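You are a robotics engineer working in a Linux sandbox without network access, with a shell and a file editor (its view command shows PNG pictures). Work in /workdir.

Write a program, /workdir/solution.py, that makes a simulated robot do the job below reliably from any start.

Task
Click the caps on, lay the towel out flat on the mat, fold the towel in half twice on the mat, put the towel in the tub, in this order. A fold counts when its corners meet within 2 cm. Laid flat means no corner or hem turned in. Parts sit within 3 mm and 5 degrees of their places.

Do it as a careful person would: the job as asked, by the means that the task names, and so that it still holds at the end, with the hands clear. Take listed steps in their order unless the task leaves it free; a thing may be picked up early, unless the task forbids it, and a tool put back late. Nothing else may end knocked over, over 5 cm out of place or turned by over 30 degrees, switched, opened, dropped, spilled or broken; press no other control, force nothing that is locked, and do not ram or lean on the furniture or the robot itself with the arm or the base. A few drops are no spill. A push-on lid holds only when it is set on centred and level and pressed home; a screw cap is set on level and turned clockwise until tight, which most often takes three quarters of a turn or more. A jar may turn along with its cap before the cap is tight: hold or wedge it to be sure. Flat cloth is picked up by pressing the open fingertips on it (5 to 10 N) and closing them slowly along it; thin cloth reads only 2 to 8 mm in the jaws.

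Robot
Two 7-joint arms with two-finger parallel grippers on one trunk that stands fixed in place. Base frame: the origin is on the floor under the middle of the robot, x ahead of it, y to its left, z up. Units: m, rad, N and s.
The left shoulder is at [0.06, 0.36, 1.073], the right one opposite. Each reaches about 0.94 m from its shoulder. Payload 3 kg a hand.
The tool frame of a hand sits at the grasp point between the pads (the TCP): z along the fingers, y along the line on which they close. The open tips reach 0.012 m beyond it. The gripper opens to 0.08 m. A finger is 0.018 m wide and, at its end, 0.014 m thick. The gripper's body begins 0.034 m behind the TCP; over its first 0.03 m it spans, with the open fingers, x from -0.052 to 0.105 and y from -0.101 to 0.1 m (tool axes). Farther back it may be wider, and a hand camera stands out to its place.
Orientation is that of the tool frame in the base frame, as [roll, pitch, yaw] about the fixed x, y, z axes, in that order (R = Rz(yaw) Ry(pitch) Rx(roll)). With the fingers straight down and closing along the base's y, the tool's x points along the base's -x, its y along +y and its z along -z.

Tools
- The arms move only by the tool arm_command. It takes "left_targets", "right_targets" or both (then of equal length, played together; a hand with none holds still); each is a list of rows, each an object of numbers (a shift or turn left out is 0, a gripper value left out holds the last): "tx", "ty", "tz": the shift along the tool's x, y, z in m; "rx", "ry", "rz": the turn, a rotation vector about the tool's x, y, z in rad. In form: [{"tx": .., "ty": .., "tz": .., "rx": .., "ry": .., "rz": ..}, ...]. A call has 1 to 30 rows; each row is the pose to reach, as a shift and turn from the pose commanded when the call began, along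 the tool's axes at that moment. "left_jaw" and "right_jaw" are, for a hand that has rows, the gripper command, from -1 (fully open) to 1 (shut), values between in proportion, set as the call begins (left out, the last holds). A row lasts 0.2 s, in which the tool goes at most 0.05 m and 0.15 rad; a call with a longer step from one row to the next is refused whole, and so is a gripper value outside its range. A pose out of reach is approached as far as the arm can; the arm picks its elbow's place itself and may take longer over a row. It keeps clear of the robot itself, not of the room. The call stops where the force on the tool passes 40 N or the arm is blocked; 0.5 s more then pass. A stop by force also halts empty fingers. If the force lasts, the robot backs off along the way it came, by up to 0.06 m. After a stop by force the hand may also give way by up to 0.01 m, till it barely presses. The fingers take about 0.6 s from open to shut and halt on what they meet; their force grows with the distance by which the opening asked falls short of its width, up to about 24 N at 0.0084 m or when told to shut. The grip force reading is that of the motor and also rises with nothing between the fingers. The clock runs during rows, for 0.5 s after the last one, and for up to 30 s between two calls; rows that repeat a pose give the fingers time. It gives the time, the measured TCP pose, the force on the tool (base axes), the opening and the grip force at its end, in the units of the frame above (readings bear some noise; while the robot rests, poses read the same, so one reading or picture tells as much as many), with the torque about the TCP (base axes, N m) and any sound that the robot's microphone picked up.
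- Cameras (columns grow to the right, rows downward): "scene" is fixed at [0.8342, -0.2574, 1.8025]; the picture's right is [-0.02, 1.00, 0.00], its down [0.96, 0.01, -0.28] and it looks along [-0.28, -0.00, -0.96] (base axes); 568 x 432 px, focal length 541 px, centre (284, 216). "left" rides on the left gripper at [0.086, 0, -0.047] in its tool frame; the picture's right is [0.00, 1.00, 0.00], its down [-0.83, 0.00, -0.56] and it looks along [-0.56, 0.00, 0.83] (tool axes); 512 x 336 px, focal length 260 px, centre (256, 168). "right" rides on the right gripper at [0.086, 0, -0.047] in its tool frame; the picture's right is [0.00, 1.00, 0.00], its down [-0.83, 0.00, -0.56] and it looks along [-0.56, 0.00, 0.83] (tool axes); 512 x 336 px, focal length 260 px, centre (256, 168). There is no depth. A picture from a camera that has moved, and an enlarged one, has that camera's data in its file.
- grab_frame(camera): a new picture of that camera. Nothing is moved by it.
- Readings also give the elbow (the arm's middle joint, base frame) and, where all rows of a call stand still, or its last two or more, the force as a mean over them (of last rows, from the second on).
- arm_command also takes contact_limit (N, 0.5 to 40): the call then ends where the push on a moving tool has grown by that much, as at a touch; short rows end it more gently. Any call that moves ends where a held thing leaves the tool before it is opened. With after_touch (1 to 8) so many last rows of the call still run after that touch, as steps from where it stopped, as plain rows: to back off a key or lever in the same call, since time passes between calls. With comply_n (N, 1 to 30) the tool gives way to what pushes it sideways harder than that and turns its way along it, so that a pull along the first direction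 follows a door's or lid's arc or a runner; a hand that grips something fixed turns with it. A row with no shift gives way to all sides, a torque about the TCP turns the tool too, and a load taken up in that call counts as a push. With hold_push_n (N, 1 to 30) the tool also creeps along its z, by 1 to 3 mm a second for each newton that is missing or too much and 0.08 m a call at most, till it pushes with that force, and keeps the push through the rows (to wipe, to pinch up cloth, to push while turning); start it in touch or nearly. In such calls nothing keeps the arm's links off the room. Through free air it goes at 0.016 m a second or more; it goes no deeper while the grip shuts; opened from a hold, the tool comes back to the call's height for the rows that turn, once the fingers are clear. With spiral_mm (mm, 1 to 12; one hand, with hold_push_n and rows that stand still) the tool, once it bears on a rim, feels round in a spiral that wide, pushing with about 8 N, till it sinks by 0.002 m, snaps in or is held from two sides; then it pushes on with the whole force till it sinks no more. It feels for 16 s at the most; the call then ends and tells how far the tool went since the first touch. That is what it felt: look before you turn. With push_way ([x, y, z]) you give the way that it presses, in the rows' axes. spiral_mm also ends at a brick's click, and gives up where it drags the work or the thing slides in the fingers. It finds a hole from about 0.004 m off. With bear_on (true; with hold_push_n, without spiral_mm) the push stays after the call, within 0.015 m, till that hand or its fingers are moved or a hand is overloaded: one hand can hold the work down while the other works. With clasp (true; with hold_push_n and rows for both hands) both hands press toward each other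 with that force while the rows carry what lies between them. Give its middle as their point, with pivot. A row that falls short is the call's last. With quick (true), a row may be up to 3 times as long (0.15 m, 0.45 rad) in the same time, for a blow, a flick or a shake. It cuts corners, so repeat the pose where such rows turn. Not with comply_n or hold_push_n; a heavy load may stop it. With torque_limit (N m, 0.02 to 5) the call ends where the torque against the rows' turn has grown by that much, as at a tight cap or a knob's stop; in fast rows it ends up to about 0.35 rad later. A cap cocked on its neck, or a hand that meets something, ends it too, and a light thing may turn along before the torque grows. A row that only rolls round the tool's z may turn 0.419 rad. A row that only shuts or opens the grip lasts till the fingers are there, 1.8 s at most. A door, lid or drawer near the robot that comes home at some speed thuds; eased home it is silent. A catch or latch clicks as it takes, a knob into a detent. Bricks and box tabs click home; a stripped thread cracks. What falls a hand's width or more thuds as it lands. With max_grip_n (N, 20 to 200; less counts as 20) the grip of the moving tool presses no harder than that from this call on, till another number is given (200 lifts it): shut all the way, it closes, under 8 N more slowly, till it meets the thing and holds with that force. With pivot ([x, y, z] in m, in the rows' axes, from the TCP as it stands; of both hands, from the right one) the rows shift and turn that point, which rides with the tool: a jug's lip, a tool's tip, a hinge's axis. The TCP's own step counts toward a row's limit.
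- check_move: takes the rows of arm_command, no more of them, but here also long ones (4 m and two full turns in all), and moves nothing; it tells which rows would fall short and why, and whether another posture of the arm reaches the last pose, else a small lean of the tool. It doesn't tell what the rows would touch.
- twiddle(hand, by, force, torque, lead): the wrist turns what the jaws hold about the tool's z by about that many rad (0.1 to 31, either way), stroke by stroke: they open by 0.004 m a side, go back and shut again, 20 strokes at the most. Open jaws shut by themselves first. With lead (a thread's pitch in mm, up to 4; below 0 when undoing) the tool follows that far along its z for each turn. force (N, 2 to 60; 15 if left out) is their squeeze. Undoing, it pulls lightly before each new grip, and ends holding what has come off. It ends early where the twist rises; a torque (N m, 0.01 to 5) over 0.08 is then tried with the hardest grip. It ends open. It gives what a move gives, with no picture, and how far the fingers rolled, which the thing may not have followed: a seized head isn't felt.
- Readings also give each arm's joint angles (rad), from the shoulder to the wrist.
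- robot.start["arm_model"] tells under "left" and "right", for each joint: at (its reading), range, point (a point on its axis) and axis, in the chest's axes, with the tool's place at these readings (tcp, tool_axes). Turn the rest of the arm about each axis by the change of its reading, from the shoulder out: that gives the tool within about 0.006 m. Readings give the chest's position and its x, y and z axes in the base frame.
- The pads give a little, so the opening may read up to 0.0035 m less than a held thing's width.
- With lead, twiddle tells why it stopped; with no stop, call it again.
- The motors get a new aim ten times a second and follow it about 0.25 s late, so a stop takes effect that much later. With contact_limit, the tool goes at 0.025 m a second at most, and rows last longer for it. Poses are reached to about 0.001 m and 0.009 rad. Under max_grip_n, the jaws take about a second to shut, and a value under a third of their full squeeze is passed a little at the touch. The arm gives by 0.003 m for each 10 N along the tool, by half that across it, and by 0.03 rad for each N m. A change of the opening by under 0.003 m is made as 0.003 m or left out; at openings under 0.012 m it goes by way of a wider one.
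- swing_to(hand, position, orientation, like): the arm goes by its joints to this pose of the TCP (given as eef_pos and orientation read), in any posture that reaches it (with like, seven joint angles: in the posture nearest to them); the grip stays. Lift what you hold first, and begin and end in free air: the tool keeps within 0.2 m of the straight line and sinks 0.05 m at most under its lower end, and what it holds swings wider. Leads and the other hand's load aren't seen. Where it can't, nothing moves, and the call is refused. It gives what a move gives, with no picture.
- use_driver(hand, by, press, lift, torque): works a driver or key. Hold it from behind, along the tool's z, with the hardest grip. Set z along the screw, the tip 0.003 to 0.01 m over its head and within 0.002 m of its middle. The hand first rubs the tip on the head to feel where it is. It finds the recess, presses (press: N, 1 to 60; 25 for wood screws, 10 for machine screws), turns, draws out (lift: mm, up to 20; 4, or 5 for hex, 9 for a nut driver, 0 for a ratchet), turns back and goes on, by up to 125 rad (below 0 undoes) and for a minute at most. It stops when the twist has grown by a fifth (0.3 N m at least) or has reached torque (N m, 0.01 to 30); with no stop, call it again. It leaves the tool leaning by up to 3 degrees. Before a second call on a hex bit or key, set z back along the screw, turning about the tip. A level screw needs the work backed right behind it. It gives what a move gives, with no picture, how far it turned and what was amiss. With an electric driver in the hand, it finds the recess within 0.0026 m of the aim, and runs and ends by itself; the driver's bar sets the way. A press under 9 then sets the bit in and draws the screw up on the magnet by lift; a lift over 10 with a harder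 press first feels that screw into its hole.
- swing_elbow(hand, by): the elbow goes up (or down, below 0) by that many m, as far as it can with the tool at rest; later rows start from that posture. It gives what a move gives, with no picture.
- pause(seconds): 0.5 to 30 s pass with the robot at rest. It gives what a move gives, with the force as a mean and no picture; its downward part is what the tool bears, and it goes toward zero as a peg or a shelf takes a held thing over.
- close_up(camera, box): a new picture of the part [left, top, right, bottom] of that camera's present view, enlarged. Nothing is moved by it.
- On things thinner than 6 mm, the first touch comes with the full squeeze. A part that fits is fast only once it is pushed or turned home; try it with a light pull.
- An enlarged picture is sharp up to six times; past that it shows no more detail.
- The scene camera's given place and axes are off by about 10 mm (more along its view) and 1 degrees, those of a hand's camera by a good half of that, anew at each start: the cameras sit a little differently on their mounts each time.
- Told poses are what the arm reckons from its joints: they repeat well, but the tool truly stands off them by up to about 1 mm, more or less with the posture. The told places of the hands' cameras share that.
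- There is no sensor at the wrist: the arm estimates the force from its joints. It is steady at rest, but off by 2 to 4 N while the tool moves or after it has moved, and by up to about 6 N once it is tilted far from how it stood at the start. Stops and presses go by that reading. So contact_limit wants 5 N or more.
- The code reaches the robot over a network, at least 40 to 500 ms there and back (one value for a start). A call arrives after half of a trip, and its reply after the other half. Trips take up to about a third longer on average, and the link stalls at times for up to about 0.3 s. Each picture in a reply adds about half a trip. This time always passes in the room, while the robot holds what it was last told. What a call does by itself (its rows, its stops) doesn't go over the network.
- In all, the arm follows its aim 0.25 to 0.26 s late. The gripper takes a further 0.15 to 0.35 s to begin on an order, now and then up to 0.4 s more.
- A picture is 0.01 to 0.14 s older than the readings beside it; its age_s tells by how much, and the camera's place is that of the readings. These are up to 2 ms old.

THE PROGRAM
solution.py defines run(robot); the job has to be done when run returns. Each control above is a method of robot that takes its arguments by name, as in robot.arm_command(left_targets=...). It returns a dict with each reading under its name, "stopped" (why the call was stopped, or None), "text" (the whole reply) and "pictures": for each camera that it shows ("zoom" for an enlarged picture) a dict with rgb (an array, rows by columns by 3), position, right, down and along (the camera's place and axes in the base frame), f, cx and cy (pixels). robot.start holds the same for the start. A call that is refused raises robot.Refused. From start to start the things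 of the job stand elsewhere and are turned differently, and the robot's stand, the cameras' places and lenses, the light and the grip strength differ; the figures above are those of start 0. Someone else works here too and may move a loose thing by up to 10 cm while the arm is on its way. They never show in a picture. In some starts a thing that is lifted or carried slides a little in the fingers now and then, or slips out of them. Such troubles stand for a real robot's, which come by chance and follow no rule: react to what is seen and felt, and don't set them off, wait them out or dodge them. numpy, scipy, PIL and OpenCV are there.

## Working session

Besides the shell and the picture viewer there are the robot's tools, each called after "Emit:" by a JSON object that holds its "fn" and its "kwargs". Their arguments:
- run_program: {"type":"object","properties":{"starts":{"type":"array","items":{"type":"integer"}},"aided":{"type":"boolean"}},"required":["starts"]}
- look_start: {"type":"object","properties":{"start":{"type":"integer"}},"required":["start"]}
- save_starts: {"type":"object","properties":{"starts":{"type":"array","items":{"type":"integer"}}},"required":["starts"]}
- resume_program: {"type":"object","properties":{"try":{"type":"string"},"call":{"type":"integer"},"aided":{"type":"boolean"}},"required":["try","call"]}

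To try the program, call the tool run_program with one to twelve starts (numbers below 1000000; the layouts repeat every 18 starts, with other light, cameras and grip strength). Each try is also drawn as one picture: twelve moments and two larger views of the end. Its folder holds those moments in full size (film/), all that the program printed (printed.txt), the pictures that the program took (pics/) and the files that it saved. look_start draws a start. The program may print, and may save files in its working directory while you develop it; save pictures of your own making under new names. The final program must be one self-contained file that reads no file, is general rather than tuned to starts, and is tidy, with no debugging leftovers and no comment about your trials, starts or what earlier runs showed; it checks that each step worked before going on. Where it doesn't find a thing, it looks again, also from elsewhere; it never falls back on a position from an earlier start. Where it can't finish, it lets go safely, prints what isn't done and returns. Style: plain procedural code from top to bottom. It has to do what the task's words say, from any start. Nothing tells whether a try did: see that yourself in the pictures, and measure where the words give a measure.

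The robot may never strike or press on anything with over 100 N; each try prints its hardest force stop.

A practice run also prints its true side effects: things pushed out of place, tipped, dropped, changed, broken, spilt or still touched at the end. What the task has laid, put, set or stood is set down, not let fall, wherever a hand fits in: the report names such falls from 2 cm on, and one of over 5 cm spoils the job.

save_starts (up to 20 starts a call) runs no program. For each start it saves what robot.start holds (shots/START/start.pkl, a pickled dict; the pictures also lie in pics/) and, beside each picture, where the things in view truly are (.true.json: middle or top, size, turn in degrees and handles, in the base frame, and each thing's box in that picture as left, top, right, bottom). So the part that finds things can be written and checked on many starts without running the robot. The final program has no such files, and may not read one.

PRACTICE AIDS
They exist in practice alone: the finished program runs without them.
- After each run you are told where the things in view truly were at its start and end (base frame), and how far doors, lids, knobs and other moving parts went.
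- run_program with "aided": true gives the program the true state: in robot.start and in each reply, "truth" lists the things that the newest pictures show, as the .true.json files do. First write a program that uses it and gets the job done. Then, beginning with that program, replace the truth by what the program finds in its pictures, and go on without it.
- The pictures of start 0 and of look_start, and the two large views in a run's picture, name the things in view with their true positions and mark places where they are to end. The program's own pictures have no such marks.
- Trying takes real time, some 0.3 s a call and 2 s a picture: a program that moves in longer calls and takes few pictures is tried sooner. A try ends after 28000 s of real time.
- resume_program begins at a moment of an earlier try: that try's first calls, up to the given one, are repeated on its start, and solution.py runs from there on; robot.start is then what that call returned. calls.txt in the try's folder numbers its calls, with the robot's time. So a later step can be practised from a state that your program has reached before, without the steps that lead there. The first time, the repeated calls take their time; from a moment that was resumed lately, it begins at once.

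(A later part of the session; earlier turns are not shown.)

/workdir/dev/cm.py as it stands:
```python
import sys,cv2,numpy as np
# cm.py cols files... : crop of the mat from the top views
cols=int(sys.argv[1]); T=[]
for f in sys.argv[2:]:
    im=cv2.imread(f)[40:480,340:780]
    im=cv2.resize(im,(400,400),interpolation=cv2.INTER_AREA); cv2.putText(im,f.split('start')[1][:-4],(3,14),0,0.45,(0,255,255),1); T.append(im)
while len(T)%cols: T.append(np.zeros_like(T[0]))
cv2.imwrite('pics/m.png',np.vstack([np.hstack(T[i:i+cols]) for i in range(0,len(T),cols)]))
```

```bash
cd /workdir; for s in 0 1 5 11 14 8 2 17 15 9; do echo "== $s"; grep -E "true |unroll|SEEN (0.[89]|1)" runs/091_start$s/notes.txt | cut -d']' -f2 | cut -c1-110 | sed -n '/spoilt\|unroll/,$p'; done
```

```text
== 0
 true spoilt (-164,-132,2) (130,-132,2) (127,162,2) (-159,151,2) open 1.0
 SEEN 1.006 [294. 292. 292. 290.
 SEEN 1.004 [290. 291. 292. 293.
 SEEN 1.012 [292. 295. 292. 292.
 SEEN 1.022 [294. 295. 293. 294.
 true FLAT (-156,-137,3) (139,-138,2) (138,158,2) (-151,151,2) open 1.0
== 1
 true spoilt (-146,-157,2) (128,-128,2) (151,132,2) (-147,137,2) open 0.98
 SEEN 1.000 [289. 295. 294. 291.
 unroll 0.03625 0.012
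 true before (-146,-157,2) (128,-128,2) (151,132,2) (-147,137,2) open 0.98
 true unrolled (-146,-157,2) (87,-90,6) (151,131,2) (-147,137,2) open 0.81
 true mended (-149,-157,2) (142,-163,8) (155,120,2) (-142,137,2) open 0.98
 SEEN 0.988 [289. 296. 296. 271.
 SEEN 1.002 [291. 294. 294. 281.
 SEEN 1.016 [293. 295. 291. 290.
 true FLAT (-142,-162,2) (151,-172,9) (161,117,2) (-134,133,2) open 1.0
== 5
 true spoilt (-162,-142,6) (136,-132,4) (113,147,6) (-165,149,2) open 0.96
 SEEN 0.977 [296. 283. 277. 301.
 unroll 0.02482 -0.004
 true before (-162,-142,6) (136,-132,4) (113,147,6) (-165,149,2) open 0.96
 true unrolled (-162,-142,6) (136,-130,4) (78,116,23) (-163,150,2) open 0.88
 true mended (-162,-142,6) (136,-130,4) (99,152,11) (-163,150,2) open 0.93
 SEEN 0.946 [301. 270. 263. 302.
 SEEN 1.005 [293. 283. 290. 295.
 SEEN 1.009 [293. 284. 290. 298.
 true FLAT (-161,-143,5) (137,-132,6) (127,162,9) (-160,150,2) open 0.99
== 11
 true spoilt (-142,-157,3) (127,-132,2) (148,139,2) (-148,137,2) open 0.98
 SEEN 1.014 [290. 298. 288. 297.
 unroll 0.0241 0.012
 true before (-142,-157,3) (127,-132,2) (148,139,2) (-148,137,2) open 0.98
 true unrolled (-142,-157,3) (109,-108,2) (148,139,2) (-148,137,2) open 0.9
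 true mended (-141,-159,4) (154,-155,2) (148,139,2) (-148,136,2) open 0.99
 SEEN 1.021 [291. 297. 288. 295.
 SEEN 1.020 [290. 297. 293. 293.
 SEEN 1.023 [288. 299. 290. 299.
 true FLAT (-139,-156,3) (157,-154,2) (153,139,2) (-141,135,2) open 0.99
== 14
== 8
 true spoilt (-171,-136,4) (125,-133,3) (118,160,2) (-165,143,2) open 0.98
 SEEN 1.006 [294. 289. 294. 291.
 unroll 0.02215 0.012
 true before (-171,-136,4) (125,-133,3) (118,160,2) (-165,143,2) open 0.98
 true unrolled (-171,-136,4) (125,-134,3) (118,160,2) (-150,121,2) open 0.93
 true mended (-179,-127,4) (117,-128,3) (114,166,2) (-179,157,2) open 1.0
 SEEN 1.013 [294. 289. 295. 291.
 SEEN 1.018 [293. 292. 294. 293.
 SEEN 1.017 [291. 295. 292. 294.
 true FLAT (-178,-125,3) (119,-131,3) (116,167,2) (-176,161,6) open 1.0
== 2
== 17
== 15
== 9
```

```bash
cd /workdir; for s in 0 5 8 6 4; do echo "== $s"; grep -E "FOLD1|hems|offset2|ridge|hung |laid |FOLD2|PACKET|room|ROOM|REFUSED|ODD" runs/091_start$s/notes.txt | cut -c1-140 | sed -n '/FOLD1/,/FOLD2/p'; done; python3 dev/cm.py 6 runs/091_start{0,5,8,6,4,14}/s*_strip.jpg runs/091_start{0,5,8,6,4,14}/s*_packet.jpg; python3 dev/brief.py runs/089_* | grep -o "b[0-9]* l[0-9.]* r[0-9.]*.* FOLD2[0-9]*"; grep -E "ODD|POSTURE" runs/091_start{1,2}/notes.txt | tail -12 | cut -c1-200
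```

```text
== 0
[246 430s] FOLD1 MAX295 -154,-149,5 -151,-149,2 -151,146,2 -149,141,4
[250 439s] hems -0.00375 0 0
[250 439s] hems MAX295 -154,-149,5 -151,-149,2 -151,146,2 -149,141,4
[256 446s] hems -0.00425 0.00925 0
[256 446s] hems MAX295 -150,-145,4 -151,-149,2 -151,146,2 -147,137,4
[256 446s] room 1 0.012
[261 456s] offset2 -3.3 -1.9
[265 463s] ridge 2.0 l z5.1 F1.6 gap4.1 
[265 463s] ridge 2.0 r z5.2 F9.3 gap2.0 
[266 466s] hung MAX21 -143,-140,26 -145,-128,23 -138,-124,21 -132,-123,32
[267 470s] laid MAX48 -151,-29,8 -156,-27,2 -142,-22,2 -134,14,15
[282 494s] PACKET 0.1488 0.1516 0.9473
[282 494s] FOLD2 MAX47 -151,-28,7 -156,-26,2 -143,-21,2 -133,14,15
== 5
[267 459s] FOLD1 MAX299 -152,-151,5 -151,-147,2 -147,148,2 -149,145,6
[271 467s] hems -0.003 0 0
[271 467s] hems MAX299 -152,-151,5 -151,-147,2 -147,148,2 -149,145,6
[277 472s] hems -0.0025 0.0105 0
[277 472s] hems MAX296 -149,-148,6 -151,-147,2 -147,148,2 -149,141,6
[277 472s] room 1 0.012
[282 481s] offset2 -5.6 -5.1
[286 488s] ridge 2.0 l z5.4 F4.8 gap3.1 
[286 488s] ridge 2.0 r z4.8 F6.7 gap3.1 
[287 492s] hung MAX32 -141,-137,35 -138,-125,35 -126,-129,7 -131,-128,25
[288 496s] laid MAX27 -145,-21,7 -147,-19,2 -132,-41,8 -140,-21,2
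[303 525s] PACKET 0.1535 0.163 0.8896
[303 525s] FOLD2 MAX27 -145,-22,7 -146,-19,2 -131,-41,8 -139,-21,2
== 8
[290 571s] FOLD1 MAX296 -101,-147,6 -97,-147,2 -99,149,2 -100,143,4
[294 579s] hems -0.0025 0 0
[294 579s] hems MAX296 -101,-147,6 -97,-147,2 -99,149,2 -100,143,4
[300 587s] hems -0.0015 0.00925 0
[300 587s] hems MAX296 -99,-144,6 -97,-147,2 -99,149,2 -97,142,6
[300 587s] room 1 0.012
[305 598s] offset2 -4.3 -5.2
[309 607s] ridge 2.0 l z4.9 F4.6 gap4.3 
[309 607s] ridge 2.0 r z5.2 F10.2 gap1.9 
[310 611s] hung MAX32 -73,-152,26 -76,-151,22 -98,-132,20 -95,-130,32
[311 614s] laid MAX32 -80,-32,11 -88,-35,6 -108,-29,5 -108,-18,2
[326 642s] PACKET 0.151 0.1621 0.8928
[326 642s] FOLD2 MAX31 -82,-34,11 -88,-35,6 -109,-29,5 -108,-18,2
== 6
[206 382s] FOLD1 MAX297 -101,-121,6 -98,-121,2 -100,176,3 -102,175,4
[210 389s] hems -0.002 0 0
[210 389s] hems MAX297 -101,-121,6 -98,-121,2 -100,176,3 -102,175,4
[216 397s] hems -0.00175 0 0
[216 397s] hems MAX297 -103,-117,7 -98,-121,2 -100,176,3 -105,170,2
[222 404s] hems -0.00175 0.00775 0
[222 404s] hems MAX297 -103,-116,7 -98,-121,2 -100,176,3 -105,170,2
[222 404s] room 13 0.012
[227 417s] offset2 -6.0 -6.2
[231 425s] ridge 2.0 l z5.8 F4.7 gap2.2 
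[231 425s] ridge 2.0 r z4.9 F8.6 gap2.2 
[235 434s] ridge 3.0 l z5.5 F6.2 gap3.3 
[236 437s] hung MAX53 -114,-121,55 -97,-91,28 -94,-82,24 -102,-85,43
[237 440s] laid MAX30 -112,-14,9 -105,-34,2 -97,-32,2 -106,-4,2
[252 467s] PACKET 0.152 0.1631 0.9126
[252 467s] FOLD2 MAX29 -112,-14,10 -105,-33,2 -97,-32,2 -107,-4,2
== 4
[152 290s] FOLD1 MAX297 -104,-121,4 -102,-119,2 -99,176,2 -104,174,2
[156 298s] hems -0.00025 0 0
[156 298s] hems MAX297 -104,-121,4 -102,-119,2 -99,176,2 -104,174,2
[162 305s] hems 0 0.0055 0
[162 305s] hems MAX295 -103,-119,4 -102,-119,2 -99,176,2 -104,172,2
[168 312s] hems 0 0.00625 0
[168 312s] hems MAX295 -103,-119,4 -102,-119,2 -99,176,2 -104,172,2
[174 319s] hems 0.00025 0.00725 0
[174 319s] hems MAX295 -102,-119,4 -102,-119,2 -99,176,2 -103,172,2
[174 319s] room 3 0.005543
[175 322s] REFUSED 0 it found no way there; nothing moved
[180 332s] offset2 -5.0 -4.8
[184 341s] ridge 2.0 l z5.5 F2.7 gap3.2 
[184 341s] ridge 2.0 r z5.3 F8.2 gap2.3 
[185 345s] hung MAX34 -111,-129,55 -92,-115,32 -98,-112,28 -99,-104,38
[186 350s] laid MAX20 -98,-23,8 -89,-38,4 -95,-35,4 -99,-20,3
[201 378s] PACKET 0.151 0.158 0.9317
[201 378s] FOLD2 MAX20 -99,-24,9 -90,-37,4 -95,-35,4 -99,-19,3
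b8 l4.1 r2.1 P(153,153,0.95) FOLD215
b11 l4.0 r6.8 P(149,150,0.95) FOLD216
b11 l3.4 r2.2 P(149,152,0.95) FOLD215
b15 l2.9 r2.2 P(152,155,0.93) FOLD216
b10 l5.4 r7.2 P(147,151,0.96) FOLD211
b8 l4.4 r2.2 P(149,154,0.95) FOLD214
b13 l5.1 r5.3 P(149,153,0.95) FOLD214
b9 l4.8 r0.0 r2.9 P(148,152,0.95) FOLD220
b9 l4.8 r2.2 P(150,153,0.94) FOLD212
runs/091_start1/notes.txt:[352 606s] ODD  ["left hand out of reach, approached as far as the arm can: row 4 (row 4: the arm would me
runs/091_start1/notes.txt:[356 614s] ODD  ["left hand out of reach, approached as far as the arm can: row 2 (row 2: the arm would me
runs/091_start2/notes.txt:[125 212s] POSTURE [ 0.55  0.1  -0.14  2.58 -0.3   0.82 -0.38] [ 0.4   0.1   0.    2.58 -0.31  0.82 -0.37]
runs/091_start2/notes.txt:[212 353s] POSTURE [ 0.61  0.06 -0.19  2.63 -0.38  0.77 -0.45] [ 0.46  0.07 -0.04  2.63 -0.39  0.78 -0.44]
runs/091_start2/notes.txt:[257 428s] POSTURE [ 0.29 -0.07 -0.01  2.16  0.08  1.34  0.25] [ 0.41 -0.07 -0.12  2.15  0.08  1.34  0.26]
runs/091_start2/notes.txt:[319 532s] POSTURE [ 0.64 -0.01  0.01  2.1   0.19  1.3   0.58] [ 0.51 -0.01  0.15  2.1   0.18  1.3   0.58]
runs/091_start2/notes.txt:[338 570s] ODD  ["left hand out of reach, approached as far as the arm can: row 4 (row 4: the arm would me
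runs/091_start2/notes.txt:[340 576s] ODD  ["left hand out of reach, approached as far as the arm can: row 4 (row 4: the arm would me
runs/091_start2/notes.txt:[342 582s] ODD  ["left hand out of reach, approached as far as the arm can: row 4 (row 4: the arm would me
runs/091_start2/notes.txt:[344 588s] ODD  ["left hand out of reach, approached as far as the arm can: row 4 (row 4: the arm would me
runs/091_start2/notes.txt:[346 594s] ODD  ["left hand out of reach, approached as far as the arm can: row 4 (row 4: the arm would me
runs/091_start2/notes.txt:[349 606s] ODD  ["left hand out of reach, approached as far as the arm can: row 5 (row 5: the arm can't ta
```

View /workdir/pics/m.png

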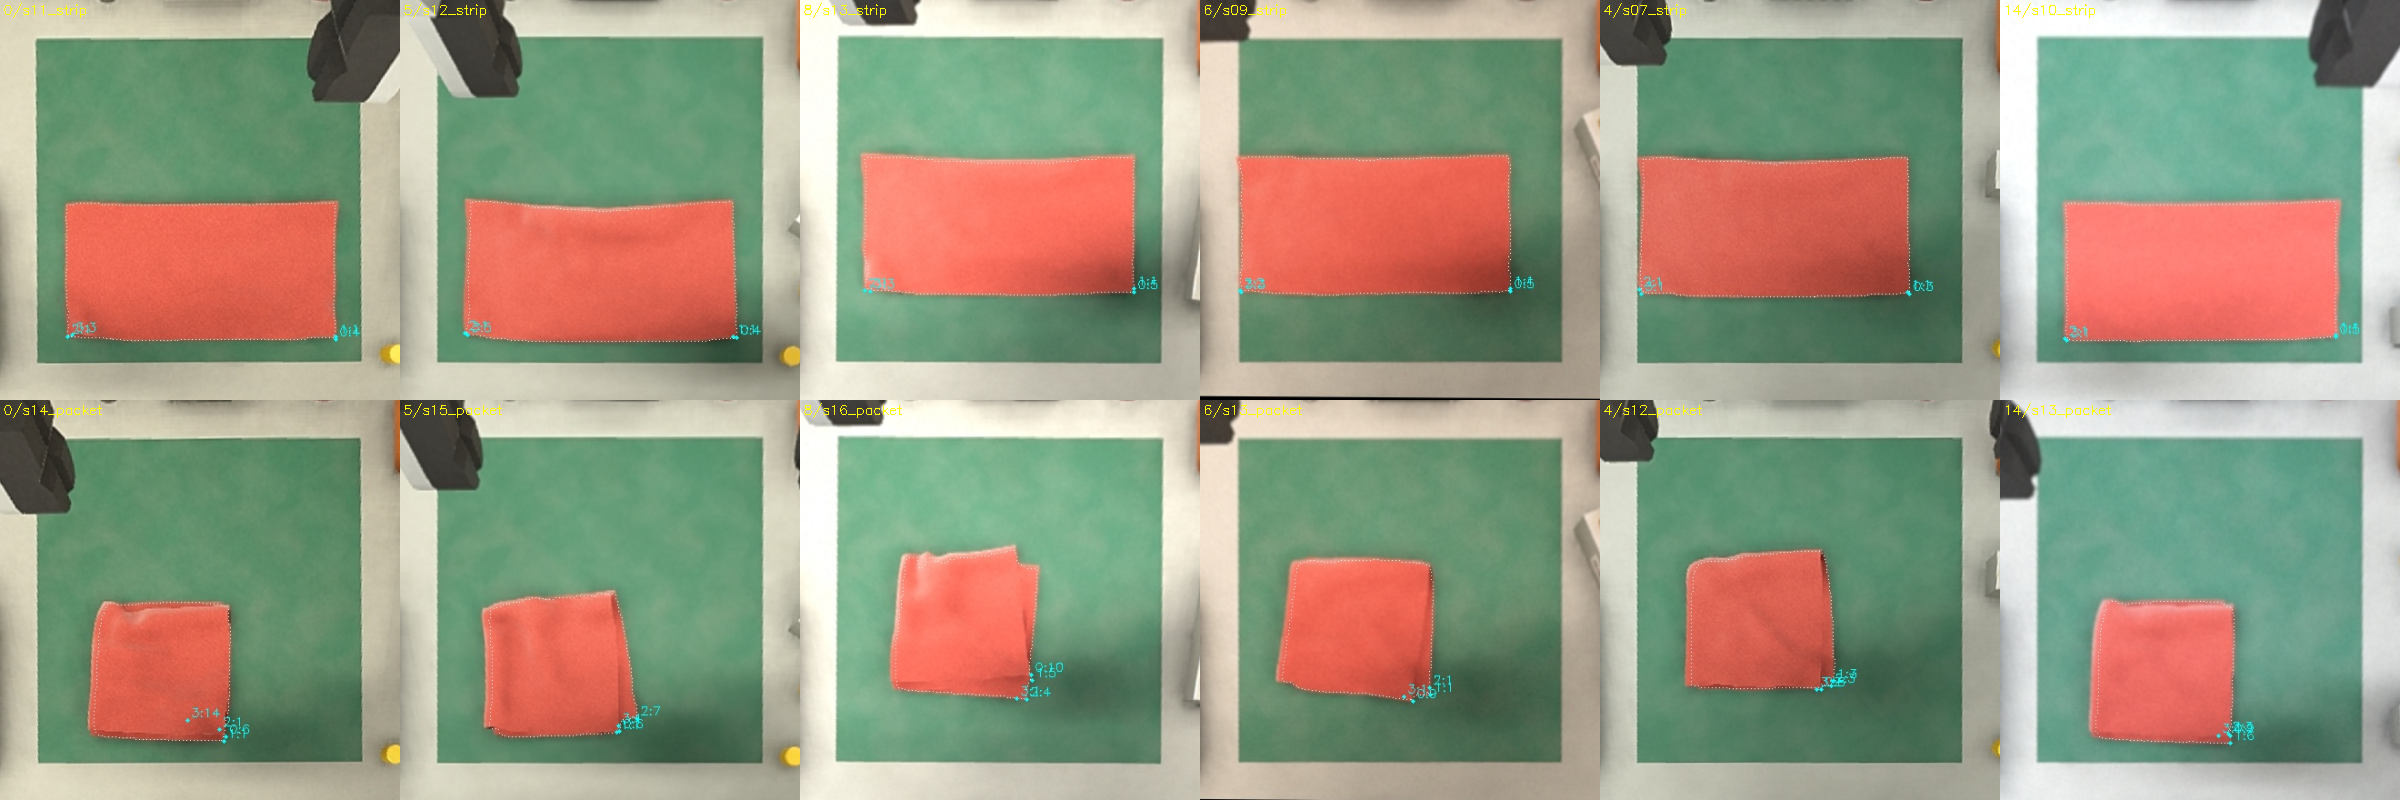

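```bash
cd /workdir; cat > dev/t44.py <<'E'
import glob,re,numpy as np
for run in sorted(glob.glob('runs/0[789]*_start*')):
    try: L=[re.match(r'\[(\d+) \d+s\] (.*)',l).group(2) for l in open(run+'/notes.txt') if l.startswith('[')]
    except: continue
    on=False
    for l in L:
        w=l.split()
        if not w: continue
        if w[0]=='FOLD1': on=True; out=[]
        elif on and w[0]=='hems' and w[1][0]!='M': out.append('b%.0f'%(1000*float(w[2])))
        elif on and w[0]=='offset2': out.append('o%s,%s'%(w[1],w[2]))
        elif on and w[0]=='ridge': out.append('%s%s:%s %s %s'%(w[2],w[1],w[3],w[4],w[5][3:]))
        elif on and w[0]=='FOLD2':
            C=np.array([list(map(int,c.split(','))) for c in w[2:]]); C=C-C.mean(0).round().astype(int)
            print(run[5:].replace('_start','/').ljust(8),w[1].ljust(6),' '.join('%d,%d'%tuple(c[:2]) for c in C).ljust(28),' '.join(out)); on=False
        elif w[0]=='FAILED' and on: print(run[5:].ljust(8),'FAILED',' '.join(out)); on=False
E
python3 dev/t44.py
```

```text
076/0    (0.151,0.153,0.9524)                              b0 b6 b8 o0.2,2.1 l2.0:z4.8 F0.8 3.7 r2.0:z4.9 F8.1 2.0
080/1    MAX12  2,-3 -1,-4 0,1 1,8           b0 b9 o-0.0,-0.6 l2.0:z5.3 F7.8 4.0 r2.0:z5.2 F7.2 2.2
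080/10   MAX19  4,2 -2,-5 0,-5 -3,7          b0 b12 o-0.8,-0.8 l2.0:z5.3 F3.8 4.0 r2.0:z5.1 F7.0 3.2
080/12   MAX53  4,-5 10,-26 -3,6 -10,24      b0 b7 b7 b7 o0.6,0.8 l2.0:z5.3 F4.5 2.2 r2.0:z5.0 F7.2 2.2 l3.0:z5.2 F6.5 3.2
080_start13 FAILED 
080/17   MAX10  1,-1 -1,-5 0,0 -2,4          b0 b8 o-1.3,-0.9 l2.0:z5.1 F4.9 5.0 r2.0:z4.8 F4.4 3.2
080/2    MAX21  4,0 -3,-5 0,-3 0,6           b0 b6 b7 b7 o-1.4,-3.6 l2.0:z5.0 F6.1 3.8 r2.0:z5.0 F7.6 2.1
080/4    MAX17  0,-4 -2,-5 1,-2 1,10         b0 b9 o-3.6,-5.8 l2.0:z4.9 F3.5 3.8 r2.0:z5.2 F7.7 2.0
080/5    MAX12  2,-2 -6,-3 1,1 4,4           b0 b9 o-1.7,-0.9 l2.0:z5.1 F3.9 4.5 r2.0:z4.5 F4.5 2.0
086/0    MAX38  18,-4 11,-6 -12,-1 -17,11    b0 b10 o1.3,1.5 l2.0:z5.1 F2.8 4.8 r2.0:z5.1 F5.8 0.0 r3.0:z4.9 F6.3 3.1
086/11   MAX14  4,-2 0,-5 -3,-1 -2,9         b0 b9 o-0.6,-1.1 l2.0:z5.6 F2.8 4.0 r2.0:z5.2 F6.4 3.2
086/13   MAX15  1,-4 2,-5 -1,2 -1,8          b0 b10 o-1.5,-2.1 l2.0:z5.1 F5.0 3.8 r2.0:z4.7 F4.4 3.2
086/14   MAX14  1,-3 -2,-4 1,0 -1,9          b0 b10 o0.5,-0.2 l2.0:z5.5 F7.4 4.6 r2.0:z5.0 F3.8 3.3
086/15   MAX12  0,-5 0,-4 -1,4 2,5           b0 b10 o-0.6,0.7 l2.0:z5.5 F4.6 3.5 r2.0:z4.5 F5.1 3.2
086/17   MAX13  -1,-4 0,-4 2,1 -2,8          b0 b10 o-2.3,-2.7 l2.0:z4.4 F3.0 4.3 r2.0:z4.8 F6.0 3.2
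086/6    MAX29  -3,7 1,-13 4,-8 -3,16        b0 b5 b10 o-5.5,-7.8 l2.0:z5.4 F6.0 2.2 r2.0:z5.0 F5.6 1.9 l3.0:z5.2 F6.5 3.7
086/8    MAX12  3,-2 -3,-4 1,-1 -1,8         b0 b10 o-1.2,-3.6 l2.0:z5.3 F5.4 4.3 r2.0:z4.5 F6.0 1.9
089/108  MAX15  0,0 -6,-6 5,-3 2,7           b0 b8 o-2.5,-3.6 l2.0:z5.4 F4.2 4.1 r2.0:z4.6 F7.0 2.1
089/109  MAX16  5,-3 -1,-6 0,3 -2,8          b0 b11 o-0.4,-0.3 l2.0:z5.4 F5.2 4.0 r2.0:z5.1 F7.5 6.8
089/110  MAX15  2,-3 -4,-6 -2,3 3,6          b0 b7 b12 o-2.5,-1.9 l2.0:z5.7 F4.9 3.4 r2.0:z4.9 F7.2 2.2
089/112  MAX16  -2,-3 -4,-4 4,-4 3,11        b0 b0 b16 o-1.4,-0.2 l2.0:z5.2 F3.9 2.9 r2.0:z5.1 F5.0 2.2
089/113  MAX11  3,-2 -5,-3 0,0 0,6           b0 b11 o-2.0,-4.2 l2.0:z5.0 F7.5 5.4 r2.0:z4.8 F9.9 7.2
089/118  MAX14  -1,0 -3,-5 3,-2 2,9          b0 b9 o-2.9,-3.7 l2.0:z5.0 F6.9 4.4 r2.0:z4.7 F5.3 2.2
089/120  MAX14  1,-3 -5,-4 -2,1 4,7          b0 b0 b14 o-2.6,-0.2 l2.0:z5.3 F4.3 5.1 r2.0:z5.0 F7.9 5.3
089/123  MAX20  -1,-3 4,7 -2,-1 -3,-5        b0 b10 o-2.6,-1.6 l2.0:z5.2 F8.4 4.8 r2.0:z4.8 F3.7 0.0 r3.0:z4.8 F7.9 2.9
089/124  MAX12  3,0 -5,-4 1,1 2,4            b0 b9 o-4.0,-5.3 l2.0:z5.5 F5.1 4.8 r2.0:z4.6 F5.6 2.2
090/0    MAX15  3,-4 -4,-4 -2,0 3,10         b0 b0 b14 o-3.4,-3.1 l2.0:z5.2 F3.5 3.7 r2.0:z5.1 F6.2 6.5
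090/1    MAX19  6,-1 -3,-5 -3,0 -1,7         b0 b10 o-4.9,-6.8 l2.0:z5.3 F5.9 4.3 r2.0:z5.5 F8.3 5.2
090/10   MAX14  0,-3 1,-5 1,1 -1,9           b0 b8 o-5.2,-4.3 l2.0:z5.5 F4.6 3.2 r2.0:z5.1 F8.3 7.2
090/11   MAX16  4,-2 -5,-4 -5,-1 6,8         b0 b8 b11 o-5.1,-6.3 l2.0:z5.5 F8.5 4.2 r2.0:z5.3 F7.5 7.2
090/14   MAX16  2,-3 -3,-5 -4,0 4,10         b0 b9 o-5.3,-6.4 l2.0:z5.7 F8.3 2.9 r2.0:z5.2 F7.0 6.5
090/17   MAX19  10,-2 3,-5 -8,-1 -4,9        b0 b10 o-6.1,-5.9 l2.0:z4.8 F4.9 4.3 r2.0:z5.0 F6.8 10.4
090/2    MAX15  5,-4 -6,-4 0,0 2,8           b0 b0 b16 o-4.1,-5.7 l2.0:z5.0 F7.8 4.9 r2.0:z5.0 F5.2 2.1
090_start4 FAILED b0 b0 b0 b0 o-4.9,-4.3 l2.0:z5.7 F5.2 2.3 r2.0:z5.2 F8.2 3.1 l3.0:z5.4 F5.2 2.3 l4.0:z5.4 F7.5 2.3
090/5    MAX17  4,-6 -1,-6 -2,1 -1,10        b0 b10 o-7.0,-6.9 l2.0:z5.2 F4.3 3.9 r2.0:z4.7 F7.1 5.9
090/6    MAX15  -5,-3 -4,-5 7,-2 1,10        b0 b0 b10 o-5.6,-6.6 l2.0:z5.8 F6.3 3.3 r2.0:z5.2 F5.8 5.9
091/0    MAX47  -5,-13 -10,-11 3,-6 13,29    b0 b9 o-3.3,-1.9 l2.0:z5.1 F1.6 4.1 r2.0:z5.2 F9.3 2.0
091/1    MAX13  0,-4 -3,-4 0,1 1,7           b0 b10 o-4.9,-5.4 l2.0:z5.1 F13.3 4.0 r2.0:z5.3 F6.9 6.5
091/11   MAX18  2,-5 4,-3 -3,1 -2,9          b0 b10 o-6.3,-8.1 l2.0:z5.4 F4.8 4.2 r2.0:z5.3 F6.5 8.4
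091/14   MAX16  2,-4 -6,-4 4,-2 2,9          b0 b8 o-5.5,-6.6 l2.0:z5.7 F6.5 3.9 r2.0:z4.8 F5.0 2.1
091/17   MAX14  0,-3 -7,-4 3,0 2,7           b0 b10 o-4.2,-3.7 l2.0:z4.9 F4.8 4.7 r2.0:z5.0 F6.0 2.2
091/2    MAX13  1,-1 -4,-5 0,1 3,6           b0 b10 o-4.8,-5.3 l2.0:z5.0 F9.5 4.7 r2.0:z4.9 F6.6 2.1
091/4    MAX20  -3,5 6,-8 1,-6 -3,10         b0 b6 b6 b7 o-5.0,-4.8 l2.0:z5.5 F2.7 3.2 r2.0:z5.3 F8.2 2.3
091/5    MAX27  -5,4 -6,7 9,-15 1,5          b0 b10 o-5.6,-5.1 l2.0:z5.4 F4.8 3.1 r2.0:z4.8 F6.7 3.1
091/6    MAX29  -7,7 0,-12 8,-11 -2,17       b0 b0 b8 o-6.0,-6.2 l2.0:z5.8 F4.7 2.2 r2.0:z4.9 F8.6 2.2 l3.0:z5.5 F6.2 3.3
091/8    MAX31  15,-5 9,-6 -12,0 -11,11      b0 b9 o-4.3,-5.2 l2.0:z4.9 F4.6 4.3 r2.0:z5.2 F10.2 1.9
091/9    MAX16  0,-1 3,7 0,-5 -2,-2          b0 b6 b11 o-5.4,-3.4 l2.0:z5.3 F3.4 4.0 r2.0:z5.1 F8.3 1.9/workdir/dev/t44.py:14: RuntimeWarning: Mean of empty slice.
  C=np.array([list(map(int,c.split(','))) for c in w[2:]]); C=C-C.mean(0).round().astype(int)
numpy/_core/_methods.py:144: RuntimeWarning: invalid value encountered in scalar divide
  ret = ret.dtype.type(ret / rcount)
/workdir/dev/t44.py:14: RuntimeWarning: invalid value encountered in cast
  C=np.array([list(map(int,c.split(','))) for c in w[2:]]); C=C-C.mean(0).round().astype(int)
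```

```bash
cd /workdir; for r in $(ls -d runs/0[5-9]*_start* | sed 's/_start.*//' | sort -u); do f=$(ls -d ${r}_start* | head -1); if grep -q "scooped" $f/../$(basename $r)_start*/notes.txt 2>/dev/null; then echo "== $r $(ls -d ${r}_start* | wc -l)"; grep -E "gap \* outward|outward \* |for gap in|SCOOP|scoop" $f/solution.py | cut -c1-190 | head -8; fi; done
```

```text
== runs/054 1
SCOOP = 0.05                    # the opening with which the fingers gather both layers at an end
    held, goal = start + (SCOOP - 0.006) * along, end - (SCOOP - 0.006 - W.beyond) * along
        way = [pose_at(held - SCOOP / 2 * along, TOUCH + 0.0012, yaw, 0.05 * along), pose_at(held, TOUCH + 0.0012, yaw, 0.05 * along)]
        if clearance("right", joints, SCOOP)[0] > spare and way_room({"right": way}, {"right": joints[0]}) > spare:
    go_above({"right": plan.way[0]}, SCOOP, plan.tuck)
    bear_down({"right": plan.way[0]}, 0.003); show('scoop down', 'right')
        move({"right": pose_of("right") + [*(SCOOP / 6 * plan.along), 0, 0, 0, 0]}, step=0.002, gaps={"right": left * SCOOP}, max_grip_n=200)
    set_jaws(["right"], 0.0, max_grip_n=20); show('scooped', 'right'); peek('scoop', 'right', middles[OTHER[side]], 0.09); meet('scoop')
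== runs/055 1
SCOOP = 0.05                    # the opening with which the fingers gather both layers at an end
    held, goal = start + (SCOOP - 0.006) * along, end - (SCOOP - 0.006 - W.beyond) * along
        way = [pose_at(held - SCOOP / 2 * along, TOUCH + 0.0012, yaw, 0.05 * along), pose_at(held, TOUCH + 0.0012, yaw, 0.05 * along)]
        if clearance("right", joints, SCOOP)[0] > spare and way_room({"right": way}, {"right": joints[0]}) > spare:
    go_above({"right": plan.way[0]}, SCOOP, plan.tuck)
    bear_down({"right": plan.way[0]}, 0.003); show('scoop down', 'right')
        move({"right": pose_of("right") + [*(SCOOP / 6 * plan.along), 0, 0, 0, 0]}, step=0.002, gaps={"right": left * SCOOP}, max_grip_n=200)
    set_jaws(["right"], 0.0, max_grip_n=20); show('scooped', 'right'); peek('scoop', 'right', middles[OTHER[side]], 0.09); meet('scoop')
== runs/056 1
SCOOP = 0.05                    # the opening with which the fingers gather both layers at an end
    held, goal = start + (SCOOP - 0.006) * along, end - (SCOOP - 0.006 - W.beyond) * along
        way = [pose_at(held - SCOOP / 2 * along, TOUCH + 0.0012, yaw, 0.05 * along), pose_at(held, TOUCH + 0.0012, yaw, 0.05 * along)]
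        if clearance("right", joints, SCOOP)[0] > spare and way_room({"right": way}, {"right": joints[0]}) > spare:
    go_above({"right": plan.way[0]}, SCOOP, plan.tuck)
    bear_down({"right": plan.way[0]}, 0.003); show('scoop down', 'right')
        move({"right": pose_of("right") + [*(SCOOP / 6 * plan.along), 0, 0, 0, 0]}, step=0.002, gaps={"right": left * SCOOP}, max_grip_n=200)
    set_jaws(["right"], 0.0, max_grip_n=20); show('scooped', 'right'); peek('scoop', 'right', middles[OTHER[side]], 0.09); meet('scoop')
== runs/057 1
SCOOP = 0.05                    # the opening with which the fingers gather both layers at an end
    held, goal = start + (SCOOP - 0.006) * along, end - (SCOOP - 0.006 - W.beyond) * along
        way = [pose_at(held - SCOOP / 2 * along, TOUCH + 0.0012, yaw, 0.05 * along), pose_at(held, TOUCH + 0.0012, yaw, 0.05 * along)]
        if clearance("right", joints, SCOOP)[0] > spare and way_room({"right": way}, {"right": joints[0]}) > spare:
    go_above({"right": plan.way[0]}, SCOOP, plan.tuck)
    bear_down({"right": plan.way[0]}, 0.003); show('scoop down', 'right')
        move({"right": pose_of("right") + [*(SCOOP / 6 * plan.along), 0, 0, 0, 0]}, step=0.002, gaps={"right": left * SCOOP}, max_grip_n=200)
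    set_jaws(["right"], 0.0, max_grip_n=20); show('scooped', 'right'); peek('scoop', 'right', middles[OTHER[side]], 0.09); meet('scoop')
== runs/060 1
SCOOP = 0.05                    # the opening with which the fingers gather both layers at an end
    held, goal = start + (SCOOP - 0.006) * along, end - (SCOOP - 0.006 - W.beyond) * along
        way = [pose_at(held - SCOOP / 2 * along, TOUCH + 0.0012, yaw, 0.05 * along), pose_at(held, TOUCH + 0.0012, yaw, 0.05 * along)]
        if clearance("right", joints, SCOOP)[0] > spare and way_room({"right": way}, {"right": joints[0]}) > spare:
    go_above({"right": plan.way[0]}, SCOOP, plan.tuck)
    bear_down({"right": plan.way[0]}, 0.003); show('scoop down', 'right')
        move({"right": pose_of("right") + [*(SCOOP / 6 * plan.along), 0, 0, 0, 0]}, step=0.002, gaps={"right": left * SCOOP}, max_grip_n=200)
    set_jaws(["right"], 0.0, max_grip_n=20); show('scooped', 'right'); peek('scoop', 'right', middles[OTHER[side]], 0.09); meet('scoop')
== runs/062 12
    S, tilt, z, mode = W.scoop
    set_jaws(SIDES, 0.0, max_grip_n=20); show('scooped', 'left'); show('scooped', 'right'); peek('scooped', 'left', poses['left'][:2], 0.05); meet('scooped')
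    grip = (near + far) / 2 - (W.scoop[0] - 0.006) * outward, np.linalg.norm(far - near) - 0.022, heading(outward) + np.pi / 2
    middle, span, angle = (near + far) / 2 - (W.scoop[0] - 0.006) * outward, np.linalg.norm(far - near) - 0.022, heading(outward) + np.pi / 2
SCOOPS = [(0.034, 0.15, 0.003, 0), (0.034, 0.15, 0.003, 2), (0.028, 0.2, 0.003, 0), (0.042, 0.15, 0.003, 3), (0.034, 0.08, 0.001, 3), (0.034, 0.25, 0.005, 0)]
    W.scoop = SCOOPS[W.v % 6]; say('scoop', W.scoop)
    W.scoop = SCOOPS[(W.v + 1 + W.v // 6 * 2) % 6]; say('scoop', W.scoop)
== runs/064 12
    S, tilt, z, mode = W.scoop
    set_jaws(SIDES, 0.0, max_grip_n=20); show('scooped', 'left'); show('scooped', 'right'); peek('scooped', 'right', poses['right'][:2], 0.05); meet('scooped')
    grip = (left + right) / 2 + (edge + 0.004 - W.scoop[0]) * outward, np.linalg.norm(left - right), heading(along)
SCOOPS = [(0.034, 0.1, 0.001, 3), (0.028, 0.12, 0.001, 3), (0.04, 0.08, 0.001, 3)]
    W.stroke1 = (0.004, 0.009)[v % 2]; W.stroke2 = (0.007, 0.013)[v // 2 % 2]; W.scoop = SCOOPS[v % 3]
    say('v', v, W.stroke1, W.stroke2, W.scoop)
== runs/076 1
    for gap in W.gaps[1:]:
    set_jaws(SIDES, 0.0, max_grip_n=20); show('scooped', 'left'); show('scooped', 'right'); meet('scooped')
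    if W.peeks: peek('scooped', 'left', poses['left'][:2], 0.04)
== runs/077 1
    for gap in W.gaps[1:]:
    set_jaws(SIDES, 0.0, max_grip_n=20); show('scooped', 'left'); show('scooped', 'right'); meet('scooped')
    if W.peeks: peek('scooped', 'left', poses['left'][:2], 0.04)
== runs/078 1
    for gap in W.gaps[1:]:
    set_jaws(SIDES, 0.0, max_grip_n=20); show('scooped', 'left'); show('scooped', 'right'); meet('scooped')
    if W.peeks: peek('scooped', 'left', poses['left'][:2], 0.04)
== runs/079 1
    for gap in W.gaps[1:]:
    set_jaws(SIDES, 0.0, max_grip_n=20); show('scooped', 'left'); show('scooped', 'right'); meet('scooped')
    if W.peeks: peek('scooped', 'left', poses['left'][:2], 0.04)
== runs/080 12
    steps = [(gap, {side: pose + pose_at(0.375 * gap * outward, 0.001, 0.0, -0.1 * outward) for side, pose in poses.items()})
             for gap in (0.038, 0.026, 0.014)]
    show('scooped', 'left'); show('scooped', 'right'); meet('scooped')
== runs/086 12
    steps = [(gap, {side: pose + pose_at(0.375 * gap * outward, 0.001, 0.0, -0.1 * outward) for side, pose in poses.items()})
             for gap in (0.038, 0.026, 0.014)]
    show('scooped', 'left'); show('scooped', 'right'); meet('scooped')
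== runs/089 12
    steps = [(gap, {side: pose + pose_at(0.375 * gap * outward, 0.001, 0.0, -0.1 * outward) for side, pose in poses.items()})
             for gap in (0.038, 0.026, 0.014)]
    show('scooped', 'left'); show('scooped', 'right'); meet('scooped')
== runs/090 12
    steps = [(gap, {side: pose + pose_at(0.375 * gap * outward, 0.001, 0.0, -0.1 * outward) for side, pose in poses.items()})
             for gap in (0.038, 0.026, 0.014)]
    show('scooped', 'left'); show('scooped', 'right'); meet('scooped')
== runs/091 12
    steps = [(gap, {side: pose + pose_at(0.375 * gap * outward, 0.001, 0.0, -0.1 * outward) for side, pose in poses.items()})
             for gap in (0.038, 0.026, 0.014)]
    show('scooped', 'left'); show('scooped', 'right'); meet('scooped')
```

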